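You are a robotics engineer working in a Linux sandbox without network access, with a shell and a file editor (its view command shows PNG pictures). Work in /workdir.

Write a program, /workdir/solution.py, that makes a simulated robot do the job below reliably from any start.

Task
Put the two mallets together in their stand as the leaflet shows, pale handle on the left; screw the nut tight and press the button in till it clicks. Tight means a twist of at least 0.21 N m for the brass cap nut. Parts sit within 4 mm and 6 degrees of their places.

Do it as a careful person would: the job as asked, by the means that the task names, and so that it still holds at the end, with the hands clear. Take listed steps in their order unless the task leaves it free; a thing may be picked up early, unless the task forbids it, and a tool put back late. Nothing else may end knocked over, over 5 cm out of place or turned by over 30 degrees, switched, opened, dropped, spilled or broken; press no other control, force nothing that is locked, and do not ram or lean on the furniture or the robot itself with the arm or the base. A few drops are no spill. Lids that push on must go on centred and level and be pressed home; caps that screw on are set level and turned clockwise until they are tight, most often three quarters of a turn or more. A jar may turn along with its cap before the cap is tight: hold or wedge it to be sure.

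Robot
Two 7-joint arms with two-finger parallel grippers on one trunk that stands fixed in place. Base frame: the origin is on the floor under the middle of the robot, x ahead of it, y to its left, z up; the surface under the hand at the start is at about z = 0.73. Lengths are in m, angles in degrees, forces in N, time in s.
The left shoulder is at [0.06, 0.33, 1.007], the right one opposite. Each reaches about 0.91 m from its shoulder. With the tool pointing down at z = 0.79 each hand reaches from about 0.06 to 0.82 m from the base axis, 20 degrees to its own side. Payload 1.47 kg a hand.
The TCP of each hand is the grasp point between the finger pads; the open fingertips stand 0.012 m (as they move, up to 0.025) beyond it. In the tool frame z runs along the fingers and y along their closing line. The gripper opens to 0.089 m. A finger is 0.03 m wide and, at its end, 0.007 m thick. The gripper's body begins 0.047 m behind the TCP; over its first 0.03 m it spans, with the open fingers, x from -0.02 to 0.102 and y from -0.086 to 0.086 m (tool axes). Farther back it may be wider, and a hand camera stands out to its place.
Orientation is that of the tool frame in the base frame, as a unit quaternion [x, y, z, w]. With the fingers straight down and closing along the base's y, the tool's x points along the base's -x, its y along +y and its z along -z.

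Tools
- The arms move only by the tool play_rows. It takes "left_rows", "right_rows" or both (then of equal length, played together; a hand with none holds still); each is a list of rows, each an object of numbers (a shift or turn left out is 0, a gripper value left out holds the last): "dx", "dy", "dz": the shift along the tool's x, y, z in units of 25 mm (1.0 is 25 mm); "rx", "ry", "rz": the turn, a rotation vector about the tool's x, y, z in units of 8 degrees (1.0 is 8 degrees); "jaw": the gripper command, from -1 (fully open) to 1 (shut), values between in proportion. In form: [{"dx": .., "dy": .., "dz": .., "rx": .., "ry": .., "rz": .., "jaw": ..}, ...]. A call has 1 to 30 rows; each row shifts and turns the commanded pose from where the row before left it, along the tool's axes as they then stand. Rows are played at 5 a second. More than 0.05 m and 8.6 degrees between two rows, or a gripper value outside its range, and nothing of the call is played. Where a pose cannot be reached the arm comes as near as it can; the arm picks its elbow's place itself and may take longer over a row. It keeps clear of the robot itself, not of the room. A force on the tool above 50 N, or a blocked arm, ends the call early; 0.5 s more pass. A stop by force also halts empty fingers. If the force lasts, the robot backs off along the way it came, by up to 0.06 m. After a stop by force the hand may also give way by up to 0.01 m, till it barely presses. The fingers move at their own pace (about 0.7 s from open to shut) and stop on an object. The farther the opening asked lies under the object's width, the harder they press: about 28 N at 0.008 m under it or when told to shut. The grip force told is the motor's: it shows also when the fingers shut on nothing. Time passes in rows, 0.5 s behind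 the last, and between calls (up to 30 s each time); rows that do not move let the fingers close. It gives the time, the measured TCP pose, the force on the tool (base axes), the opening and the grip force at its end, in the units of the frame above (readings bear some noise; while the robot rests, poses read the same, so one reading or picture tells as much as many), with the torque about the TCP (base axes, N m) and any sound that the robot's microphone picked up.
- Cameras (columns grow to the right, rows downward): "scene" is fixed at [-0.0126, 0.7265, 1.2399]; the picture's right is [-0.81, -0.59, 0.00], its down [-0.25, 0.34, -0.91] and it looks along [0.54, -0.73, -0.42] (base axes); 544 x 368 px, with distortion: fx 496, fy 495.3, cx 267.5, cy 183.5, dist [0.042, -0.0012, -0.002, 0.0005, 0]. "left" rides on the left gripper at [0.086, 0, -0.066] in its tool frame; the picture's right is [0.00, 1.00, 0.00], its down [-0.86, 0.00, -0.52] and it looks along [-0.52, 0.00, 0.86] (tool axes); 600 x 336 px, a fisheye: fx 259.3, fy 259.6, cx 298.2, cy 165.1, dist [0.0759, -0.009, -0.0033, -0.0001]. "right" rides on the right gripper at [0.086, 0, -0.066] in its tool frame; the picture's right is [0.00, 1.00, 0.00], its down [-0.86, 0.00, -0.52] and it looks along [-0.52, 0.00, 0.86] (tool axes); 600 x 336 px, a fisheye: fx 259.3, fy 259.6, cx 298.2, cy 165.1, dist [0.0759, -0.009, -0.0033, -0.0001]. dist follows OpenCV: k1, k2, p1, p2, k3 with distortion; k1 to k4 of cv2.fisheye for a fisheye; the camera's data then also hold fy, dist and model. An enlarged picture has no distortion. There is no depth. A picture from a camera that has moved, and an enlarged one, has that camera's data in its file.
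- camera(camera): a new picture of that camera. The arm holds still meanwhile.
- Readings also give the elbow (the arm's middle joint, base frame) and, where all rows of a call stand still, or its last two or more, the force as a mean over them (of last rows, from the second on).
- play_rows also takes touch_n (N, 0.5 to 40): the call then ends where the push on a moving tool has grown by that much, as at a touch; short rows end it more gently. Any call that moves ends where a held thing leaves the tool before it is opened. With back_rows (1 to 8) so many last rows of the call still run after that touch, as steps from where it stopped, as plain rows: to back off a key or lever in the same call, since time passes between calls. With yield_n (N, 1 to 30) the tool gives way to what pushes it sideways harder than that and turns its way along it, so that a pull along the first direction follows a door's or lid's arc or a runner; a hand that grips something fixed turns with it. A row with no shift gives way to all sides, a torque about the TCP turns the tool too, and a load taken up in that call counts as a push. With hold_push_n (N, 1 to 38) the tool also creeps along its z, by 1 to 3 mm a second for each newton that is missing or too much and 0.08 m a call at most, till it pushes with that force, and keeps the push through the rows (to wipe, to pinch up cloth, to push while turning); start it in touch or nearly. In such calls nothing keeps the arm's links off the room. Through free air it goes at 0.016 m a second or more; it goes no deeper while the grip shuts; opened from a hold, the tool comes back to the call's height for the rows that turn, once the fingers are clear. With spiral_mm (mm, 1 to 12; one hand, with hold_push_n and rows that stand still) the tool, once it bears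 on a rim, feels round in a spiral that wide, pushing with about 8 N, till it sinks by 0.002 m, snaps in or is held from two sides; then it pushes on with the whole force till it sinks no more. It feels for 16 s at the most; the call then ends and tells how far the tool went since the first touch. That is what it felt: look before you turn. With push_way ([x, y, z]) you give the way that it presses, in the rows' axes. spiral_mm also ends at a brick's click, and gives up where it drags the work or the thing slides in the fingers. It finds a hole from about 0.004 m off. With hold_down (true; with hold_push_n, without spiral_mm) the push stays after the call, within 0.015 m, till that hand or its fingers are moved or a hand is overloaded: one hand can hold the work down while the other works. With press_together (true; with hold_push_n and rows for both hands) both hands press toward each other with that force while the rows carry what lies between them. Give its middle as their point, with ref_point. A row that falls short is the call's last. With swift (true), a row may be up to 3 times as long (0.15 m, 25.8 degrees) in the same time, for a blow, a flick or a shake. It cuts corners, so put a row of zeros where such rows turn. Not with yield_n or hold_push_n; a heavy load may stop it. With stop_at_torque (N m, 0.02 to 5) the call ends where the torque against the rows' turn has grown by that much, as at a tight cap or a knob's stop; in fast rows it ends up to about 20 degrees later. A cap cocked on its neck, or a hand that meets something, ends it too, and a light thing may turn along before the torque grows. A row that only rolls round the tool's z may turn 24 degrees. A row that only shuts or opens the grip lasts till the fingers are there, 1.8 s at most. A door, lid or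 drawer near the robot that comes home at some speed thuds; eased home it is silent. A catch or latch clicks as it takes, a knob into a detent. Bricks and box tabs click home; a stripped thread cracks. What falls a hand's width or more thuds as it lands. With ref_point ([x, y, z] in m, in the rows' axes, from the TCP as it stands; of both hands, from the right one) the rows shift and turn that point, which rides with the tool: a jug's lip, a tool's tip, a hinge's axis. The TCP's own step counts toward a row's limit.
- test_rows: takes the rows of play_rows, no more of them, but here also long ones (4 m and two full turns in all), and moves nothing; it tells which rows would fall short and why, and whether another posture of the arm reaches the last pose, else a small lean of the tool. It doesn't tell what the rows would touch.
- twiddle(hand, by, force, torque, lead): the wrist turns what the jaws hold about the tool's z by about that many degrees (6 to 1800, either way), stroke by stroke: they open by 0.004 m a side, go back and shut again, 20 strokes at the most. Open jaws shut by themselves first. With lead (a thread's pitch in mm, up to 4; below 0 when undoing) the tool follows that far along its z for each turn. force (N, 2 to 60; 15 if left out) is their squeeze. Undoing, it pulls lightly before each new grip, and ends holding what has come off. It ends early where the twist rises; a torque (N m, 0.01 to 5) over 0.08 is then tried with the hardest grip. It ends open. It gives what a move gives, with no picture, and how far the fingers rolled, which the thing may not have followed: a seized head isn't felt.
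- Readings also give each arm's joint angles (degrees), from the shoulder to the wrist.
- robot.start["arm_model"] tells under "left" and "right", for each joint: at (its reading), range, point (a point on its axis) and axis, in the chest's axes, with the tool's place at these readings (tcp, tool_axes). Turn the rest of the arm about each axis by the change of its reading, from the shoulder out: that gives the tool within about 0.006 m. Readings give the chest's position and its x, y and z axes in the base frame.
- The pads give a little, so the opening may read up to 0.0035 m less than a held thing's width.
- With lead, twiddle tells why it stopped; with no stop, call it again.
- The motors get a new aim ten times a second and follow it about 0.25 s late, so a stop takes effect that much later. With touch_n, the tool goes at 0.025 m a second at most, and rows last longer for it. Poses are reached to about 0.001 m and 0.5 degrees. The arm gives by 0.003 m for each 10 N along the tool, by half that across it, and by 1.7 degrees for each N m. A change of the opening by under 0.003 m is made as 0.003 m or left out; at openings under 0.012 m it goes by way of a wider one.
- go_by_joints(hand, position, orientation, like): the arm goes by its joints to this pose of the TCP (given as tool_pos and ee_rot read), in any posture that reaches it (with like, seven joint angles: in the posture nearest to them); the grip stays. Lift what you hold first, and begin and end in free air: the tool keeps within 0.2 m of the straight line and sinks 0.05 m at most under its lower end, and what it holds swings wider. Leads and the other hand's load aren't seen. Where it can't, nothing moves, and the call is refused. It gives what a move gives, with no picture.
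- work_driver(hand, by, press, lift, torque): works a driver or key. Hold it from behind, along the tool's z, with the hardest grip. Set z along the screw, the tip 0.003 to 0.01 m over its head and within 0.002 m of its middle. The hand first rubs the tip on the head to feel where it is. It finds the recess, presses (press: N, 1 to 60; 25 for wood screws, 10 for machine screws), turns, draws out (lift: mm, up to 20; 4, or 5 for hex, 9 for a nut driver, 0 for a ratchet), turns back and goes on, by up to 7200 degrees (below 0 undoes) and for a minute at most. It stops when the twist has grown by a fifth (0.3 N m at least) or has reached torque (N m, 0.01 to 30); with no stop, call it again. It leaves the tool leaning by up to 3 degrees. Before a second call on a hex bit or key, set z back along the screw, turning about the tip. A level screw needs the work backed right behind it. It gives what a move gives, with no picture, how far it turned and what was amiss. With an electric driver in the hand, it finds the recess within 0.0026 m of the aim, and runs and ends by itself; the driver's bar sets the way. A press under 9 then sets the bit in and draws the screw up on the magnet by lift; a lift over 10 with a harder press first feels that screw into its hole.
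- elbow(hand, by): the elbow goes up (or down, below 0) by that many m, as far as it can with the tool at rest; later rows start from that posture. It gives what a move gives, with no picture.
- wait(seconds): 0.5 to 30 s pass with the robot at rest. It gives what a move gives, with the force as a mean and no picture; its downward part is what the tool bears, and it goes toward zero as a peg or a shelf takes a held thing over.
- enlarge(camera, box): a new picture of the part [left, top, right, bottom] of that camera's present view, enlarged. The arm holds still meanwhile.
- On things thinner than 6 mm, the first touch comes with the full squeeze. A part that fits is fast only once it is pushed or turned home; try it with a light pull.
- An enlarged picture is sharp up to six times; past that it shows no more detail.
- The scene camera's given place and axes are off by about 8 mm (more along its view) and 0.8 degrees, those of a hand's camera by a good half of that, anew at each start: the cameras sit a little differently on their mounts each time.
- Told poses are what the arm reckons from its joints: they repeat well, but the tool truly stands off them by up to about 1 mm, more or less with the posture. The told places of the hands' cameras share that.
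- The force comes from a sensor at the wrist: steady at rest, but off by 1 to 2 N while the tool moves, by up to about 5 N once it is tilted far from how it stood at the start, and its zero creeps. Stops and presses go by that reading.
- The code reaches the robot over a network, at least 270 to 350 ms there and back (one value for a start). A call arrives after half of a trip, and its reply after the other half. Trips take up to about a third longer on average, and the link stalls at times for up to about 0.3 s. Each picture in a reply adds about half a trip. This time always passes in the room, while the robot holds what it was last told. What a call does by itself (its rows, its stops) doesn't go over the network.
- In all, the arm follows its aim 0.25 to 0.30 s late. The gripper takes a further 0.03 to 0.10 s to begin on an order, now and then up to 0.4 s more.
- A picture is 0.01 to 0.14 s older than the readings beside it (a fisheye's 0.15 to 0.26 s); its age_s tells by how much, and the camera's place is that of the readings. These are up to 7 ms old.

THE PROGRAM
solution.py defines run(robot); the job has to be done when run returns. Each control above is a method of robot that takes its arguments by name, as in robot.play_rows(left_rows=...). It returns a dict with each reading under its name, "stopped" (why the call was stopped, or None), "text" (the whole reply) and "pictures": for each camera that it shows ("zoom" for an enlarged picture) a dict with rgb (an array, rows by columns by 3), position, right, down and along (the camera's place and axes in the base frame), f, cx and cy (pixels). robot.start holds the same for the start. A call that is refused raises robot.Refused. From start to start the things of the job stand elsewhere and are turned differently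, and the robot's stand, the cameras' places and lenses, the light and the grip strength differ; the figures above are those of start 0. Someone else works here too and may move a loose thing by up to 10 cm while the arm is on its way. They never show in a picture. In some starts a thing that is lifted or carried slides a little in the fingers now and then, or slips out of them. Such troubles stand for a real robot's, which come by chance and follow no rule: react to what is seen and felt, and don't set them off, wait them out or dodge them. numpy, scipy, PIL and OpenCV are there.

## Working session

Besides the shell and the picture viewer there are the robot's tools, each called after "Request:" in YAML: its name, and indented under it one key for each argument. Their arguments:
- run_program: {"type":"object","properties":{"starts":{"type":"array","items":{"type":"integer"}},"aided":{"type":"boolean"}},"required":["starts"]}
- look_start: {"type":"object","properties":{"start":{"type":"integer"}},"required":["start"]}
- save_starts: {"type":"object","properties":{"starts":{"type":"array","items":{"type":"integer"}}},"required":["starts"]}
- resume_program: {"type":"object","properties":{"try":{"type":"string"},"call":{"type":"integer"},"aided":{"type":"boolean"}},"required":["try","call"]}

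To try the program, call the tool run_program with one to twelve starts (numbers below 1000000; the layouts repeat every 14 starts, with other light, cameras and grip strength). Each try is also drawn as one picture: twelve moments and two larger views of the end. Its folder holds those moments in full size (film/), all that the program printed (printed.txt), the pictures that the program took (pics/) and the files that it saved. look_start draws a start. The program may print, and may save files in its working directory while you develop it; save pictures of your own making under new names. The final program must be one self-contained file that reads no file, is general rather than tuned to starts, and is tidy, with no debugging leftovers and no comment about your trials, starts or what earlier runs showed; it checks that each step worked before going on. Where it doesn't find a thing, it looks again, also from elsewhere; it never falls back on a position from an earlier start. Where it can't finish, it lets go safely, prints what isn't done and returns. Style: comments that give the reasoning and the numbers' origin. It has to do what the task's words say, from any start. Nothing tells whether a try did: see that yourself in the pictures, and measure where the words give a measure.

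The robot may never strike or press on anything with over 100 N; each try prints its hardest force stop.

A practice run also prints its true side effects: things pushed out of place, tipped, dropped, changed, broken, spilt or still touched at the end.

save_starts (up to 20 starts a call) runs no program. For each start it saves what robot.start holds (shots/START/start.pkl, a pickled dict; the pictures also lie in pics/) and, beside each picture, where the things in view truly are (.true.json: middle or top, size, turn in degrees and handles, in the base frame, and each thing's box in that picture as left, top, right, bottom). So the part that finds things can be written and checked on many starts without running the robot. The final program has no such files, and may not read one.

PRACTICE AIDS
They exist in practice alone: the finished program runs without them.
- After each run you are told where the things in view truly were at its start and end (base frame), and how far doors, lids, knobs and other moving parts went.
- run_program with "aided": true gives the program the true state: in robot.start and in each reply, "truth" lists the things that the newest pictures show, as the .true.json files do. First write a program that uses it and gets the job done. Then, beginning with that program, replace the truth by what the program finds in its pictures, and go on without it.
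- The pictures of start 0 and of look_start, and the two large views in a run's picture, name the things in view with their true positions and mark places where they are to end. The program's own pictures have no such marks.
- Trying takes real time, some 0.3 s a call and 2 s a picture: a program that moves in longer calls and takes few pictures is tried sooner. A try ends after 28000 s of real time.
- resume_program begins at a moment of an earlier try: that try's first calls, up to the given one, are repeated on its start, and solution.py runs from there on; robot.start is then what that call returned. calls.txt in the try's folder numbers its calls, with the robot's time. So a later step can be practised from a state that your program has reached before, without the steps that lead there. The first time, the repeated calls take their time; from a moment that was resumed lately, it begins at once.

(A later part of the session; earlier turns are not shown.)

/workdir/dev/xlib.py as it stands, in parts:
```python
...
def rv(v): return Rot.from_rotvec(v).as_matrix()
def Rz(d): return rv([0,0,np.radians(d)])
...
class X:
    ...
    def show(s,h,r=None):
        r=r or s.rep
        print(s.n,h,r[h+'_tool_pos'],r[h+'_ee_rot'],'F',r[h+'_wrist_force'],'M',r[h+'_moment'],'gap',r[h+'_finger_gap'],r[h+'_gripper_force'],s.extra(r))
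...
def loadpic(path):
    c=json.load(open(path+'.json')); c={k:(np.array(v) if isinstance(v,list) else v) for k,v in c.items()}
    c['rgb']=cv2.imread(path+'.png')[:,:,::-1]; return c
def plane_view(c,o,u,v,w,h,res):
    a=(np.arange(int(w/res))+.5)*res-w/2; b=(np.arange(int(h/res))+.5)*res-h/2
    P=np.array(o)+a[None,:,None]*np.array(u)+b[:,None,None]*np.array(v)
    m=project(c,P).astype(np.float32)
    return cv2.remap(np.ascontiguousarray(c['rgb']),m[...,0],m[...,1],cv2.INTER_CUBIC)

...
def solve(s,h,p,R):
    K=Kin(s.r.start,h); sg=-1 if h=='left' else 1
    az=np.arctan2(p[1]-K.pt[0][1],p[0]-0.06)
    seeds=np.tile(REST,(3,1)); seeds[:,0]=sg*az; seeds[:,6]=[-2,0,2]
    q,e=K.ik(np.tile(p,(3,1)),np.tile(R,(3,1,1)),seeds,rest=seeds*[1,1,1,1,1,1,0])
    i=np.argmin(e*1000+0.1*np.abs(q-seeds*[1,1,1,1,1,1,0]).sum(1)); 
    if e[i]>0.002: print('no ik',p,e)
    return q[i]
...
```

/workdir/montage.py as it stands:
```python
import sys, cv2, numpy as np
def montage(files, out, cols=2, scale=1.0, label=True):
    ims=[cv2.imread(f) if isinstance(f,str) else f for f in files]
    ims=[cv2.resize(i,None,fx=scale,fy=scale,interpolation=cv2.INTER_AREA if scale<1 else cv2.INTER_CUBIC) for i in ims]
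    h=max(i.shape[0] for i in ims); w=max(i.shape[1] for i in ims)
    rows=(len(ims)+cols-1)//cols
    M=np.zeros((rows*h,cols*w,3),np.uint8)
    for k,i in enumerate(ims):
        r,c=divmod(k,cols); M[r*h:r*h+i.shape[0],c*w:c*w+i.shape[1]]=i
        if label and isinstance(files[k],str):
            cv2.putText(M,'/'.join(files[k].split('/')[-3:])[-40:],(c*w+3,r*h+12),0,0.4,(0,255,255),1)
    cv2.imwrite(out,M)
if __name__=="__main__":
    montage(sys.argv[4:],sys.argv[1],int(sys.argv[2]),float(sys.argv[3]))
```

```bash
cd /workdir/dev; sed -i "s/        r=r or s.rep$/        r=r or s.last/" xlib.py; cat > calib.py <<'EOF'
from xlib import *
from scipy.optimize import least_squares
def rays_cam(c,u):
    x=(u[:,0]-c['cx'])/c['f']; y=(u[:,1]-c['cy'])/c.get('fy',c['f'])
    if c.get('model')=='fisheye':
        d=np.hypot(x,y)+1e-12; t=d.copy(); k=c['dist']
        for _ in range(8): t=d/(1+k[0]*t**2+k[1]*t**4+k[2]*t**6+k[3]*t**8)
        return np.c_[x/d*np.sin(t),y/d*np.sin(t),np.cos(t)]
    v=np.c_[x,y,np.ones(len(x))]; return v/np.linalg.norm(v,axis=1,keepdims=True)
def axes(c): return Rot.from_matrix(np.array([c['right'],c['down'],c['along']]).T).as_matrix()
def calibrate(pics,verbose=True):
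    sift=cv2.SIFT_create(contrastThreshold=0.015,enable_precise_upscale=True)
    F=[]
    for c in pics:
        k,d=sift.detectAndCompute(cv2.cvtColor(np.ascontiguousarray(c['rgb']),cv2.COLOR_RGB2GRAY),None)
        F.append((rays_cam(c,np.array([a.pt for a in k])),d))
    I=[];J=[];A=[];B=[]
    for i in range(len(pics)):
        for j in range(i):
            for m,n in cv2.BFMatcher().knnMatch(F[i][1],F[j][1],k=2):
                if m.distance<0.75*n.distance: I.append(i);J.append(j);A.append(F[i][0][m.queryIdx]);B.append(F[j][0][m.trainIdx])
    I,J,A,B=map(np.array,(I,J,A,B))
    O=np.array([c['position'] for c in pics]); R=np.array([axes(c) for c in pics]); f=np.array([c['f'] for c in pics])
    n=len(pics)
    def geo(v,m):
        o=O+R@v[:3]*1e-3+v[6:6+3*n].reshape(n,3)*1e-3; Q=Rot.from_rotvec(np.radians(v[6+3*n:].reshape(n,3))).as_matrix()@R@rv(np.radians(v[3:6]))
        a=np.einsum('nij,nj->ni',Q[I[m]],A[m]); b=np.einsum('nij,nj->ni',Q[J[m]],B[m]); t=o[J[m]]-o[I[m]]
        nn=np.cross(a,b); g=np.sqrt((np.cross(t,a)**2).sum(1)/f[J[m]]**2+(np.cross(t,b)**2).sum(1)/f[I[m]]**2)
        d=(np.cross(t,b)*nn).sum(1)/(nn**2).sum(1)
        return (nn*t).sum(1)/g,d,o[I[m]]+a*d[:,None]
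    v=np.zeros(6+6*n); m=np.linalg.norm(O[I]-O[J],axis=1)>0.06
    sig=np.r_[[4]*3,[.5]*3,[.4]*3*n,[.06]*3*n]
    for gate in (25,4,1.2):
        idx=np.flatnonzero(m); e,d,P=geo(v,idx); k=idx[(np.abs(e)<gate)&(d>0.17)&(d<0.8)]
        def res(v):
            e=geo(v,k)[0]/0.4; c=gate/2; return np.r_[np.sign(e)*c*np.sqrt(np.log1p((e/c)**2)),v/sig]
        s=least_squares(res,v); v=s.x
    if verbose:
        C=np.linalg.inv(s.jac.T@s.jac); print(len(k),'rms %.2f'%geo(v,k)[0].std(),v[:6].round(2),'sd',np.sqrt(np.diag(C))[:6].round(2),'view',np.abs(v[6:6+3*n]).max().round(2),np.abs(v[6+3*n:]).max().round(2))
    return v[:6],geo(v,k)[2]
def fixed(c,v):
    c=dict(c); R=axes(c); c['position']=c['position']+R@v[:3]*1e-3; R=R@rv(np.radians(v[3:6])); c['right'],c['down'],c['along']=R.T; return c
if __name__=='__main__':
    D='../runs/004_start0/'; st=pickle.load(open('../shots/0/start.pkl','rb'))
    for h in ['left','right']:
        L=lambda n: pickle.load(open(D+n+'.pkl','rb'))['pic']
        z=[L(f'{h}{i}z') for i in range(4)]; f=[L(f'{h}{i}f') for i in range(4)]
        print(z[0]['f'])
        for ps in (z,z+[st['pictures'][h]],f+[st['pictures'][h]],z+f+[st['pictures'][h]]): v,P=calibrate(ps)
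        hh,e=np.histogram(P[:,2],np.arange(0.72,0.8,0.002)); print(dict(zip(e.round(3).tolist(),hh.tolist())))
EOF
python3 calib.py; cd ..; python3 montage.py m.png 4 0.5 runs/004_start0/pics/*zoom.png
```

```text
424.2
362 rms 0.31 [-1.91 -2.26 -5.09 -0.1   0.11  0.38] sd [0.6  1.11 2.76 0.13 0.08 0.27] view 0.35 0.04
531 rms 0.34 [-1.69 -2.4  -6.86 -0.14  0.05  0.51] sd [0.51 0.85 2.44 0.1  0.06 0.22] view 0.27 0.04
666 rms 0.33 [-1.2  -1.28 -6.48 -0.08  0.05  0.63] sd [0.42 0.64 2.38 0.07 0.05 0.19] view 0.26 0.05
1560 rms 0.35 [-1.3  -1.99 -7.95 -0.12  0.03  0.58] sd [0.32 0.49 1.91 0.06 0.04 0.15] view 0.31 0.05
{0.72: 0, 0.722: 1, 0.724: 0, 0.726: 1, 0.728: 1, 0.73: 2, 0.732: 6, 0.734: 13, 0.736: 12, 0.738: 12, 0.74: 16, 0.742: 14, 0.744: 15, 0.746: 10, 0.748: 11, 0.75: 10, 0.752: 12, 0.754: 16, 0.756: 11, 0.758: 13, 0.76: 24, 0.762: 30, 0.764: 34, 0.766: 13, 0.768: 21, 0.77: 35, 0.772: 19, 0.774: 23, 0.776: 18, 0.778: 27, 0.78: 24, 0.782: 27, 0.784: 37, 0.786: 26, 0.788: 48, 0.79: 32, 0.792: 20, 0.794: 51, 0.796: 53, 0.798: 12}
424.2
182 rms 0.41 [ 1.94 -0.96 -0.94  0.62 -0.06 -0.09] sd [0.81 1.18 2.7  0.16 0.12 0.39] view 0.09 0.02
219 rms 0.41 [ 0.78 -0.78 -1.54  0.68  0.13 -0.44] sd [0.65 1.07 2.47 0.14 0.08 0.18] view 0.14 0.03
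466 rms 0.35 [ 1.57 -1.42 -3.8   0.52  0.04 -0.42] sd [0.52 0.77 2.   0.12 0.07 0.16] view 0.25 0.03
1003 rms 0.40 [ 1.55 -1.48 -3.48  0.54  0.02 -0.42] sd [0.38 0.55 1.68 0.08 0.05 0.13] view 0.33 0.05
{0.72: 0, 0.722: 0, 0.724: 0, 0.726: 0, 0.728: 2, 0.73: 2, 0.732: 0, 0.734: 2, 0.736: 1, 0.738: 5, 0.74: 7, 0.742: 6, 0.744: 4, 0.746: 4, 0.748: 2, 0.75: 5, 0.752: 4, 0.754: 3, 0.756: 5, 0.758: 6, 0.76: 6, 0.762: 27, 0.764: 33, 0.766: 33, 0.768: 14, 0.77: 8, 0.772: 15, 0.774: 15, 0.776: 18, 0.778: 24, 0.78: 16, 0.782: 12, 0.784: 5, 0.786: 7, 0.788: 37, 0.79: 13, 0.792: 17, 0.794: 17, 0.796: 25, 0.798: 17}
```

View /workdir/m.png

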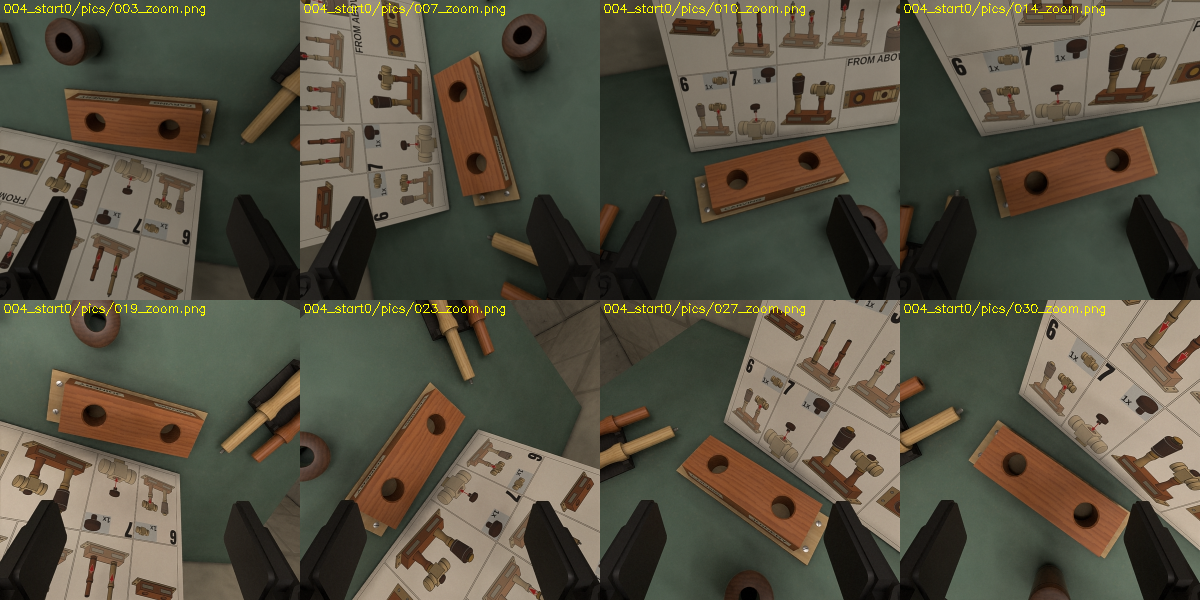

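```bash
cd /workdir/dev; cat > t3.py <<'EOF'
from calib import *
import sys; sys.path.insert(0,'..')
from montage import montage
vl=np.array([-1.3,-1.99,-6.5,-0.12,0.03,0.58]); vr=np.array([1.55,-1.48,-3.48,0.54,0.02,-0.42])
P='../runs/003_start0/pics/'
def grid(im,res,step=0.01):
    im=cv2.convertScaleAbs(im[:,:,::-1].copy(),alpha=1.5); h,w=im.shape[:2]; o=im.copy()
    for k in range(-30,31):
        c=(255,255,255) if k%5==0 else (255,200,0)
        u=int(round(w/2+k*step/res-.5)); cv2.line(o,(u,0),(u,h),c,1); v=int(round(h/2+k*step/res-.5)); cv2.line(o,(0,v),(w,v),c,1)
    return cv2.addWeighted(im,.72,o,.28,0)
D='../runs/004_start0/'
c=fixed(pickle.load(open(D+'left0z.pkl','rb'))['pic'],vl)
a=grid(plane_view(c,[0.625,0.07,0.788],[0,-1,0],[-1,0,0],0.28,0.1,0.0002),0.0002)
b=grid(plane_view(c,[0.625,0.07,0.738],[0,-1,0],[-1,0,0],0.28,0.1,0.0002),0.0002)
d=Rz(-26)@[1,0,0]; n=Rz(-26)@[0,-1,0]
rows=[a,b]
for cen,fs,L in (([0.548,0.295,0.758],('003','006'),.218),([0.562,0.366,0.758],('007','009'),.18)):
    cen=np.array(cen)+d*(0.11-L/2)
    ims=[plane_view(fixed(loadpic(P+f+'_zoom'),vl),cen,d,n,0.28,0.05,0.0002) for f in fs]
    im=ims[0].copy(); im[:,690:]=ims[1][:,690:]; rows.append(grid(im,0.0002))
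cv2.imwrite('../m.png',np.vstack(rows))
EOF
python3 t3.py
```

```text
(no output)
```

View /workdir/m.png

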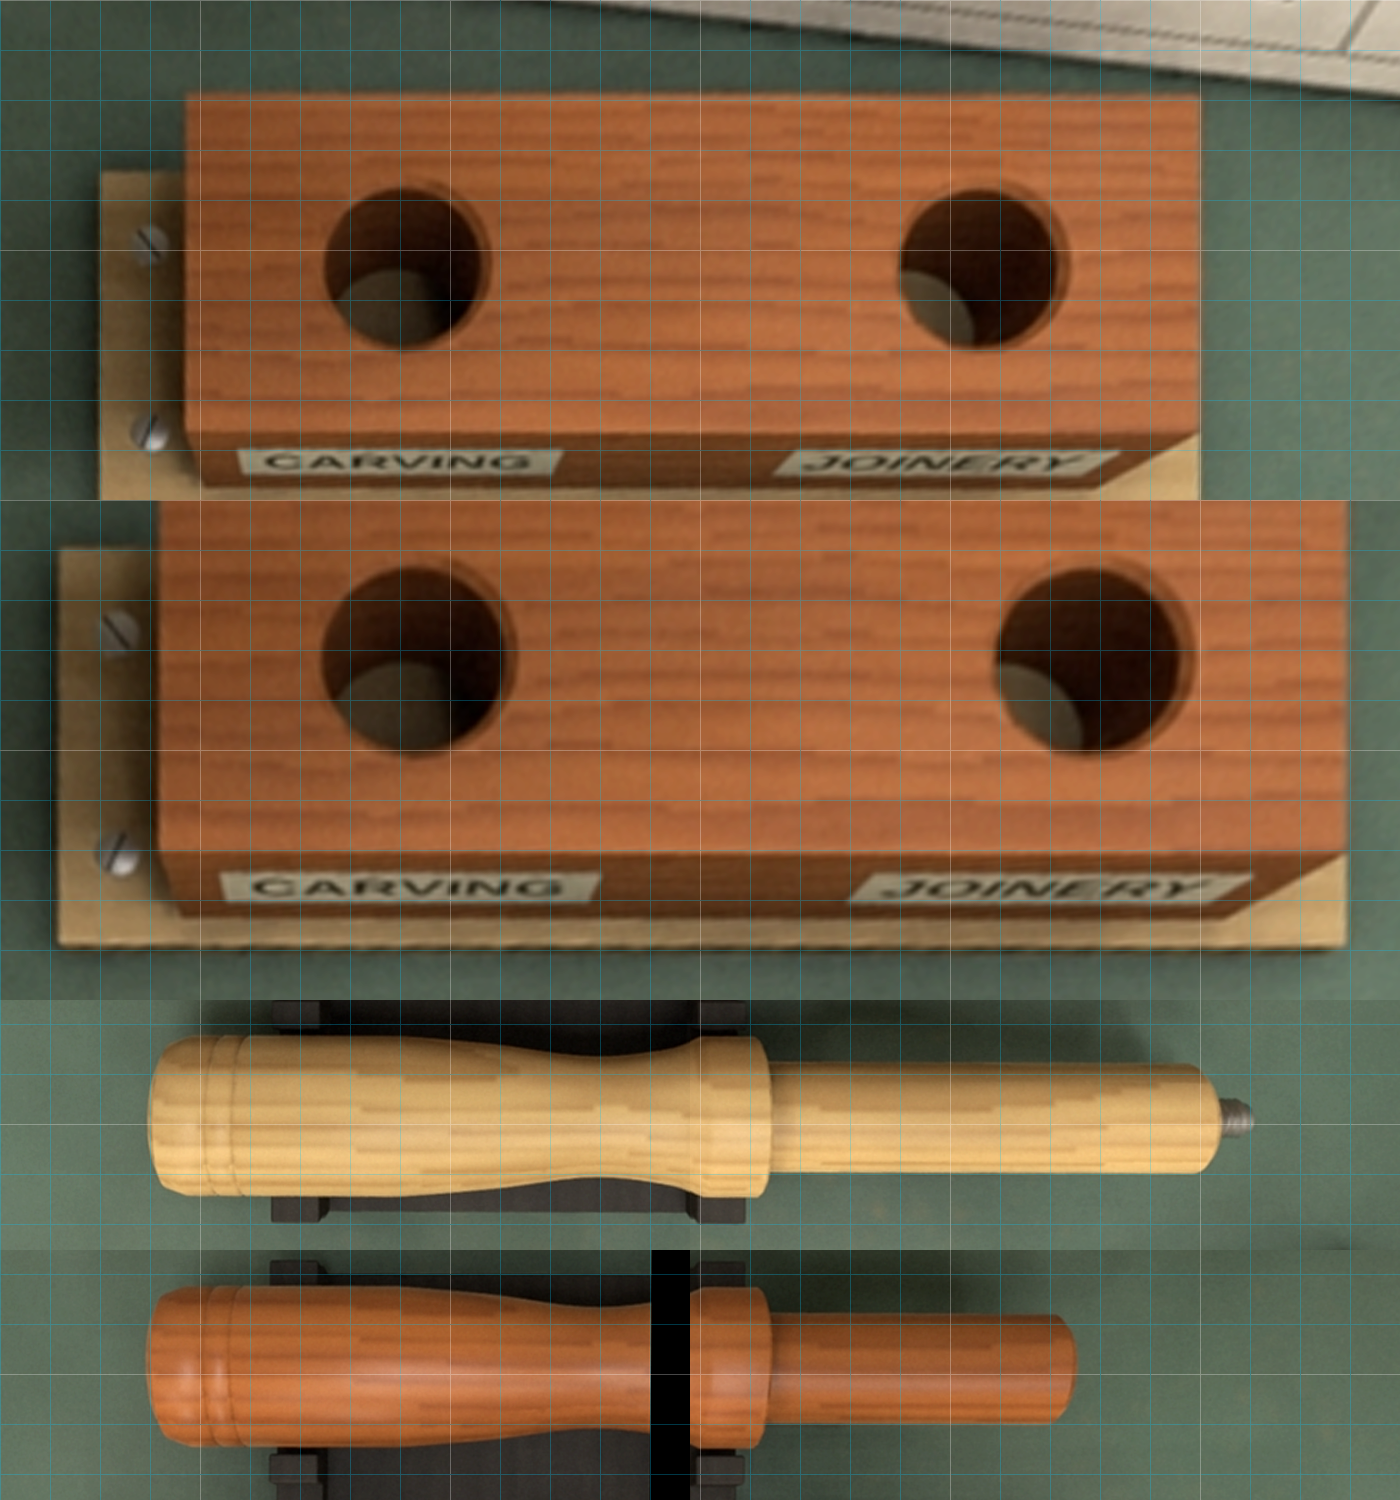

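```bash
cd /workdir/dev; cat > p10_geom.py <<'EOF'
import numpy as np
import cv2
from scipy.optimize import least_squares
from scipy.spatial.transform import Rotation

# ---------------------------------------------------------------------------
# Geometry. A pose is a 4 x 4 matrix in the base frame; lengths are in metres.
# ---------------------------------------------------------------------------
MM = 0.001
X, Y, Z = np.eye(3)


def norm(v):
    return float(np.linalg.norm(v))


def unit(v):
    v = np.asarray(v, float)
    return v / np.maximum(np.linalg.norm(v, axis=-1, keepdims=True), 1e-12)


def turn(axis, degrees=1.0):
    """Pose that turns about `axis` by its length times `degrees`."""
    T = np.eye(4)
    T[:3, :3] = cv2.Rodrigues(np.radians(degrees) * np.asarray(axis, float))[0]
    return T


def shift(v):
    T = np.eye(4)
    T[:3, 3] = v
    return T


def inv(T):
    return np.linalg.inv(T)


def apply(T, points):
    return np.asarray(points, float) @ T[:3, :3].T + T[:3, 3]


def rotvec(T):
    """The turn of a pose as a rotation vector in degrees."""
    return np.degrees(Rotation.from_matrix(T[:3, :3]).as_rotvec())


def angle(a, b):
    return float(np.degrees(np.arccos(np.clip(np.dot(unit(a), unit(b)), -1, 1))))


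def heading(v):
    return float(np.degrees(np.arctan2(v[1], v[0])))


def wrap(degrees, period=360.0):
    return (degrees + period / 2) % period - period / 2


def align(a, b):
    """The smallest turn that takes direction a to direction b."""
    axis = np.cross(a, b)
    return turn(unit(axis) if norm(axis) > 1e-9 else X, angle(a, b))


def about(point, T):
    """The turn T made about `point` instead of the origin."""
    return shift(point) @ T @ shift(-np.asarray(point))


def blend(A, B, s):
    """The pose a share s of the way from A to B: straight, and turning evenly."""
    T = A @ turn(rotvec(inv(A) @ B), s)
    T[:3, 3] = A[:3, 3] + s * (B[:3, 3] - A[:3, 3])
    return T


# ---------------------------------------------------------------------------
# Shapes: boxes and turned bodies. They serve to predict edges in pictures and
# to keep the hands clear of things.
# ---------------------------------------------------------------------------
class Box:
    def __init__(self, low, high, stuff=None, frame=np.eye(4)):
        low, high = np.array(low) * MM, np.array(high) * MM
        self.frame, self.half = frame @ shift((low + high) / 2), (high - low) / 2
        self.back, self.stuff, self.hole = inv(self.frame), stuff, False

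    def distance(self, p):
        """Signed distance from points in the box's own frame; negative inside."""
        d = np.abs(p) - self.half
        return np.linalg.norm(np.maximum(d, 0), axis=-1) + np.minimum(d.max(-1), 0)

    def edges(self, eye, step):
        for i in range(3):
            j, k = (i + 1) % 3, (i + 2) % 3
            n = max(2, int(2 * self.half[i] / step))
            for a, b in ((1, 1), (1, -1), (-1, 1), (-1, -1)):
                if a * eye[j] > self.half[j] or b * eye[k] > self.half[k]:
                    p = np.zeros((n, 3))
                    p[:, i] = ((np.arange(n) + 0.5) / n * 2 - 1) * self.half[i]
                    p[:, j], p[:, k] = a * self.half[j], b * self.half[k]
                    yield p, np.tile(np.eye(3)[i], (n, 1))

    def skin(self, step):
        """Points on the surface, with their outward normals."""
        for i in range(3):
            j, k = (i + 1) % 3, (i + 2) % 3
            u, w = (np.linspace(-h, h, int(np.ceil(2 * h / step)) + 1) for h in self.half[[j, k]])
            for side in (-1, 1):
                p = np.zeros((len(u) * len(w), 3))
                p[:, i], p[:, j], p[:, k] = side * self.half[i], np.repeat(u, len(w)), np.tile(w, len(u))
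                yield p, np.tile(side * np.eye(3)[i], (len(p), 1))


class Turned:
    """A body of revolution about z, from (radius, height) pairs that run from foot to top."""

    def __init__(self, profile, stuff=None, frame=np.eye(4), hole=False):
        self.r, self.z = np.array(profile, float).T * MM
        self.frame, self.back, self.stuff, self.hole = frame, inv(frame), stuff, hole
        self.normals = unit(np.c_[np.diff(self.z), -np.diff(self.r)]) * (-1 if hole else 1)

    def distance(self, p):
        rim = self.r > 0
        side = np.hypot(p[..., 0], p[..., 1]) - np.interp(p[..., 2], self.z[rim], self.r[rim])
        end = np.maximum(self.z[0] - p[..., 2], p[..., 2] - self.z[-1])
        return np.hypot(np.maximum(side, 0), np.maximum(end, 0)) + np.minimum(np.maximum(side, end), 0)

    def edges(self, eye, step):
        rho, toward = np.hypot(eye[0], eye[1]) + 1e-9, np.arctan2(eye[1], eye[0])
        for i in range(1, len(self.r) - 1):
            # A circle shows where the profile has a corner, or where the surface turns out of sight.
            n = max(8, int(2 * np.pi * self.r[i] / step))
            phi = np.arange(n) * 2 * np.pi / n
            below, above = (m[0] * (rho * np.cos(phi - toward) - self.r[i]) + m[1] * (eye[2] - self.z[i]) > 0
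                            for m in self.normals[i - 1:i + 1])
            corner = self.normals[i - 1] @ self.normals[i] < np.cos(np.radians(35))
            phi = phi[self.hole | (below != above) | (corner & below)]
            c, s = np.cos(phi), np.sin(phi)
            yield np.c_[self.r[i] * c, self.r[i] * s, self.z[i] + 0 * c], np.c_[-s, c, 0 * c]
        for i, (out, up) in enumerate(self.normals):
            # The two lines along which the line of sight grazes a cone.
            cosine = (self.r[i] - up * (eye[2] - self.z[i]) / out) / rho if out > 0.05 else 2
            if abs(cosine) < 1:
                for phi in toward + np.array([-1, 1]) * np.arccos(cosine):
                    a, b = (np.array([self.r[k] * np.cos(phi), self.r[k] * np.sin(phi), self.z[k]])
                            for k in (i, i + 1))
                    n = max(1, round(norm(b - a) / step))
                    yield a + np.outer((np.arange(n) + 0.5) / n, b - a), np.tile(unit(b - a), (n, 1))

    def skin(self, step):
        run = np.r_[0, np.cumsum(np.hypot(np.diff(self.r), np.diff(self.z)))]
        rings = max(2, round(run[-1] / step))
        for s in (np.arange(rings) + 0.5) / rings * run[-1]:
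            r, z = np.interp(s, run, self.r), np.interp(s, run, self.z)
            out, up = self.normals[np.searchsorted(run, s) - 1]
            n = max(3, round(2 * np.pi * r / step))
            c, sn = np.cos(np.arange(n) * 2 * np.pi / n), np.sin(np.arange(n) * 2 * np.pi / n)
            yield np.c_[r * c, r * sn, z + 0 * c], np.c_[out * c, out * sn, up + 0 * c]


class Shape:
    """The union of some bodies, less those that are holes."""

    def __init__(self, *bodies):
        self.bodies = bodies
        self.hull = np.vstack([apply(b.frame, p) for b in bodies if not b.hole for p, _ in b.skin(8 * MM)])
        self.middle = (self.hull.min(0) + self.hull.max(0)) / 2
        self.radius = np.linalg.norm(self.hull - self.middle, axis=1).max()

    def distance(self, points, holes=False):
        d = np.min([b.distance(apply(b.back, points)) for b in self.bodies if not b.hole], axis=0)
        for b in self.bodies:
            if b.hole and holes:
                d = np.maximum(d, -b.distance(apply(b.back, points)))
        return d

    def in_sight(self, points, eye):
        """Which points the shape does not hide from the eye itself."""
        along = np.geomspace(0.8 * MM, 2 * self.radius, 28)[:, None, None] * unit(eye - points)
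        return self.distance(points + along, holes=True).min(0) > -0.15 * MM

    def edges(self, eye, step):
        """Visible edge points about `step` apart, with their tangents."""
        found = [(apply(b.frame, p), t @ b.frame[:3, :3].T)
                 for b in self.bodies for p, t in b.edges(apply(b.back, eye), step)]
        points, tangents = (np.vstack(a) for a in zip(*found))
        keep = (np.abs(self.distance(points, holes=True)) < 0.3 * MM) & self.in_sight(points, eye)
        return points[keep], tangents[keep]

    def skin(self, step):
        """Surface points, their normals and what they are made of."""
        found = [(apply(b.frame, p), n @ b.frame[:3, :3].T, [b.stuff] * len(p))
                 for b in self.bodies for p, n in b.skin(step)]
        points, normals, stuff = (np.concatenate(a) for a in zip(*found))
        keep = self.distance(points + MM * normals, holes=True) > 0.3 * MM
        keep &= self.distance(points - 0.4 * MM * normals, holes=True) < 0
        return points[keep], normals[keep], stuff[keep]

EOF
cat > p30_view.py <<'EOF'

# ---------------------------------------------------------------------------
# Pictures
# ---------------------------------------------------------------------------
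class View:
    """A picture and its camera. `mount` corrects the told camera pose, in the camera's axes."""

    def __init__(self, picture, mount=np.eye(4), tool=None, gap=None):
        self.rgb = np.asarray(picture["rgb"], np.float32)
        self.height, self.width = self.rgb.shape[:2]
        self.f = np.array([picture["f"], picture.get("fy", picture["f"])])
        self.centre = np.array([picture["cx"], picture["cy"]])
        self.model, self.dist = picture.get("model"), picture.get("dist")
        self.told = shift(picture["position"])
        axes = np.array([picture["right"], picture["down"], picture["along"]], float).T
        self.told[:3, :3] = Rotation.from_matrix(axes).as_matrix()
        self.tool, self.gap = tool, gap
        self.smooth = cv2.GaussianBlur(self.rgb, (0, 0), 0.8)
        self.set_mount(mount)

    def set_mount(self, mount):
        self.pose = self.told @ mount
        self.back, self.eye = inv(self.pose), self.pose[:3, 3]
        self.free = np.ones((self.height, self.width), np.float32)
        if self.model == "fisheye":
            # The lens leaves the corners black.
            self.free = cv2.erode((self.smooth.max(2) > 9).astype(np.float32), np.ones((3, 3)))
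        if self.tool is not None:
            for body in gripper_bodies(self.gap):
                corners = np.vstack([p for p, _ in body.skin(15 * MM)])
                self.hide(apply(self.tool @ body.frame, corners))

    def hide(self, points, margin=1.5 * MM):
        """Leave out the part of the picture that these points span."""
        points = points[apply(self.back, points)[:, 2] > 0.02]
        if len(points) > 3:
            outline = cv2.convexHull(np.clip(self.project(points), -5000, 5000).astype(np.int32))
            cv2.fillConvexPoly(self.free, outline, 0)
            cv2.polylines(self.free, [outline], True, 0, max(1, int(2 * margin * self.scale(points.mean(0)))))

    def scale(self, point):
        """Pixels per metre at that point."""
        return self.f[0] / norm(point - self.eye)

    def lens(self, q):
        """Pixel of points given in the camera's axes."""
        k = self.dist
        if self.model == "fisheye":
            r = np.hypot(q[..., 0], q[..., 1]) + 1e-12
            t = np.minimum(np.arctan2(r, q[..., 2]), 1.5)
            u = q[..., :2] * (t * np.polyval([k[3], k[2], k[1], k[0], 1], t * t) / r)[..., None]
        else:
            u = q[..., :2] / np.maximum(q[..., 2:], 1e-3)
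            if k is not None:
                x, y = np.clip(u[..., 0], -1.5, 1.5), np.clip(u[..., 1], -1.5, 1.5)
                s = x * x + y * y
                g = np.polyval([k[4], k[1], k[0], 1], s)
                u = np.stack([x * g + 2 * k[2] * x * y + k[3] * (s + 2 * x * x),
                              y * g + 2 * k[3] * x * y + k[2] * (s + 2 * y * y)], -1)
        return u * self.f + self.centre

    def project(self, points):
        return self.lens(apply(self.back, points))

    def sample(self, image, pixels):
        """Values of `image` at any array of pixels; zero outside the picture."""
        flat = pixels.reshape(-1, 2).astype(np.float32)
        padded = np.vstack([flat, np.zeros((-len(flat) % 512, 2), np.float32)]).reshape(-1, 512, 2)
        values = cv2.remap(image, padded, None, cv2.INTER_LINEAR)
        return values.reshape((-1,) + image.shape[2:])[:len(flat)].reshape(pixels.shape[:-1] + image.shape[2:])


class Outline:
    """The edges that a shape should show in one view, and the picture's edges across them."""

    def __init__(self, view, shape, pose, reach, keep=None):
        self.view = view
        scale = view.scale(apply(pose, shape.middle))
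        points, tangents = shape.edges(apply(inv(pose), view.eye), max(3 / scale, shape.radius / 45))
        if keep is not None:
            points, tangents = (a[keep(points)] for a in (points, tangents))
        pixels = view.project(apply(pose, points))
        along = unit(view.project(apply(pose, points + 1e-4 * tangents)) - pixels)
        seen = view.sample(view.free, pixels) > 0.99 if len(points) else np.zeros(0, bool)
        self.share_seen = seen.mean() if len(points) else 0.0
        self.points, self.pixels, along = points[seen], pixels[seen], along[seen]
        self.across = along[:, ::-1] * [1, -1]
        self.scale, half = scale, int(reach * scale) + 4
        self.steps = np.arange(-half + 1, half)
        if not len(self.points):
            self.strength = self.found = np.zeros((0, len(self.steps)))
            return
        line = self.pixels[:, None] + np.arange(-half, half + 1)[:, None] * self.across[:, None]
        colour = np.mean([view.sample(view.smooth, line + k * along[:, None]) for k in (-1.5, 0, 1.5)], axis=0)
        change = colour[:, 2:] - colour[:, :-2]
        # A change of hue counts double: grain and shade change only the brightness.
        level = cv2.blur(colour, (7, 1))[:, 1:-1] + 12
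        shade = (change * level).sum(2, keepdims=True) / (level * level).sum(2, keepdims=True)
        hue = np.linalg.norm(change - shade * level, axis=2) / np.linalg.norm(level, axis=2)
        slope = np.hypot(shade[..., 0], 2.5 * hue)
        free = view.sample(view.free, line) > 0.99
        raw = np.linalg.norm(change, axis=2)
        left, right = np.roll(raw, 1, 1), np.roll(raw, -1, 1)
        peak = (raw > left) & (raw >= right) & free[:, 2:] & free[:, :-2]
        peak[:, [0, -1]] = False
        self.found = self.steps + 0.5 * (left - right) / np.minimum(left + right - 2 * raw, -1e-6) * peak
        # Saturating, so that one glaring edge does not outvote the many ordinary ones.
        self.strength = peak * slope ** 2 / (slope ** 2 + 0.12 ** 2)

    def offsets(self, pose, back=None):
        """How far (pixels) each model edge lies across from where it was sampled."""
        back = self.view.back if back is None else back
        return ((self.view.lens(apply(back @ pose, self.points)) - self.pixels) * self.across).sum(1)

    def match(self, offsets, width):
        """The likeliest picture edge for each model edge, and its weight."""
        weight = self.strength * np.exp(-0.5 * ((self.found - offsets[:, None]) / width) ** 2)
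        best = weight.argmax(1)
        rows = np.arange(len(best))
        return self.found[rows, best], weight[rows, best]


def fit(views, shape, place, spread, reach, keep=None, start=None):
    """Fit the pose place(v) to the edges in the views; v has prior deviations `spread`.

    Returns the pose, the share of the edges that the pictures confirm, and the outlines."""
    spread = np.array(spread, float)
    v = np.zeros(len(spread)) if start is None else np.array(start, float)
    for width in (reach, reach / 2.5, 0):
        outlines = [Outline(view, shape, place(v), 2 * width, keep) for view in views]
        outlines = [o for o in outlines if len(o.points) > 8]
        if not outlines:
            return place(v), 0.0, []
        for narrow in (1, 0.8, 0.6, 0.5, 0.4):
            pose, nudged = place(v), [place(v + d) for d in np.diag(spread * 1e-3)]
            A, b = np.eye(len(v)), -v / spread
            for o in outlines:
                now = o.offsets(pose)
                J = np.array([o.offsets(T) - now for T in nudged]).T * 1e3
                found, weight = o.match(now, max(1.2, width * narrow * o.scale))
                A, b = A + J.T @ (weight[:, None] * J), b + J.T @ (weight * (found - now))
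            v = v + np.linalg.solve(A, b) * spread
    pose = place(v)
    support = np.concatenate([o.match(o.offsets(pose), max(1.2, 0.35 * MM * o.scale))[1] for o in outlines])
    return pose, float(support.mean()), outlines

EOF
cat > p20_tmp.py <<'EOF'
def gripper_bodies(gap):
    g=gap/2/MM
    return [Box((-16,g,-60),(16,g+14,14)),Box((-16,-g-14,-60),(16,-g,14))]
def stand(L=200,W=67,H=58,S=114,D=33,C=2,PL=250,PW=78,PH=8):
    hole=[(0,PH),(D/2,PH),(D/2,H-C),(D/2+C,H),(D/2+C,H+1),(0,H+1)]
    return Shape(Box((-PW/2,-PL/2,0),(PW/2,PL/2,PH),'pale'),Box((-W/2,-L/2,PH),(W/2,L/2,H),'brown'),
        *[Turned(hole,'dark',shift(Y*s*S/2*MM),True) for s in (1,-1)])
def draw(view,shape,pose,crop=None,zoom=1,im=None):
    im=cv2.resize(np.clip(view.rgb[:,:,::-1]*1.3,0,255).astype(np.uint8),None,fx=zoom,fy=zoom,interpolation=cv2.INTER_CUBIC) if im is None else im
    p,_=shape.edges(apply(inv(pose),view.eye),4/zoom/view.scale(pose[:3,3])); u=(view.project(apply(pose,p))+.5)*zoom-.5
    for a in u: cv2.circle(im,(int(round(a[0])),int(round(a[1]))),0,(255,255,0),-1)
    if crop:
        lo=np.maximum(u.min(0)-crop,0).astype(int); hi=(u.max(0)+crop).astype(int); im=im[lo[1]:hi[1],lo[0]:hi[0]]
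    return im
EOF
cat p10_geom.py p20_tmp.py p30_view.py > v.py
cat > t4.py <<'EOF'
from v import *
import pickle,sys; sys.path.insert(0,'..')
from montage import montage
np.set_printoptions(precision=3,suppress=True,linewidth=170)
def load(f):
    d=pickle.load(open(f,'rb')); T=shift(d['pose'][0]); T[:3,:3]=d['pose'][1]; return View(d['pic'],tool=T,gap=0.089)
D='../runs/004_start0/'; S=stand(); ims=[]
for h in ('left','right'):
  for i in range(4):
    v=load(D+f'{h}{i}z.pkl')
    T,q,o=fit([v],S,lambda a: shift(np.array([.623,.07,.73])+a[:3])@turn(a[3:]),[.005]*3+[.5]*3,0.005)
    print(T[:3,3]*1000,rotvec(T),q); ims.append(draw(v,S,T,10,2))
montage(ims[:2]+ims[5:7],'../m.png',2)
EOF
time python3 t4.py
```

```text
[629.545  72.387 728.179] [-0.416 -5.755  0.307] 0.606017283900011
[628.139  72.866 722.927] [-0.193 -3.225  0.41 ] 0.598278875423904
[627.315  69.572 723.633] [-0.275 -3.479  0.419] 0.5965551986284081
[623.394  68.252 729.905] [-0.314  2.158  0.539] 0.610680762596415
[629.159  68.659 733.906] [-0.128 -5.223 -0.346] 0.6200480784843704
[626.322  67.32  728.758] [ 2.156 -2.952  0.215] 0.6340147276497949
[626.75   70.486 719.751] [ 2.266 -7.584  0.239] 0.53969391550946
[619.822  70.852 730.334] [ 1.202  0.72  -0.206] 0.5965308249644756
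real	0m1.221s
user	0m1.170s
sys	0m0.130s
```

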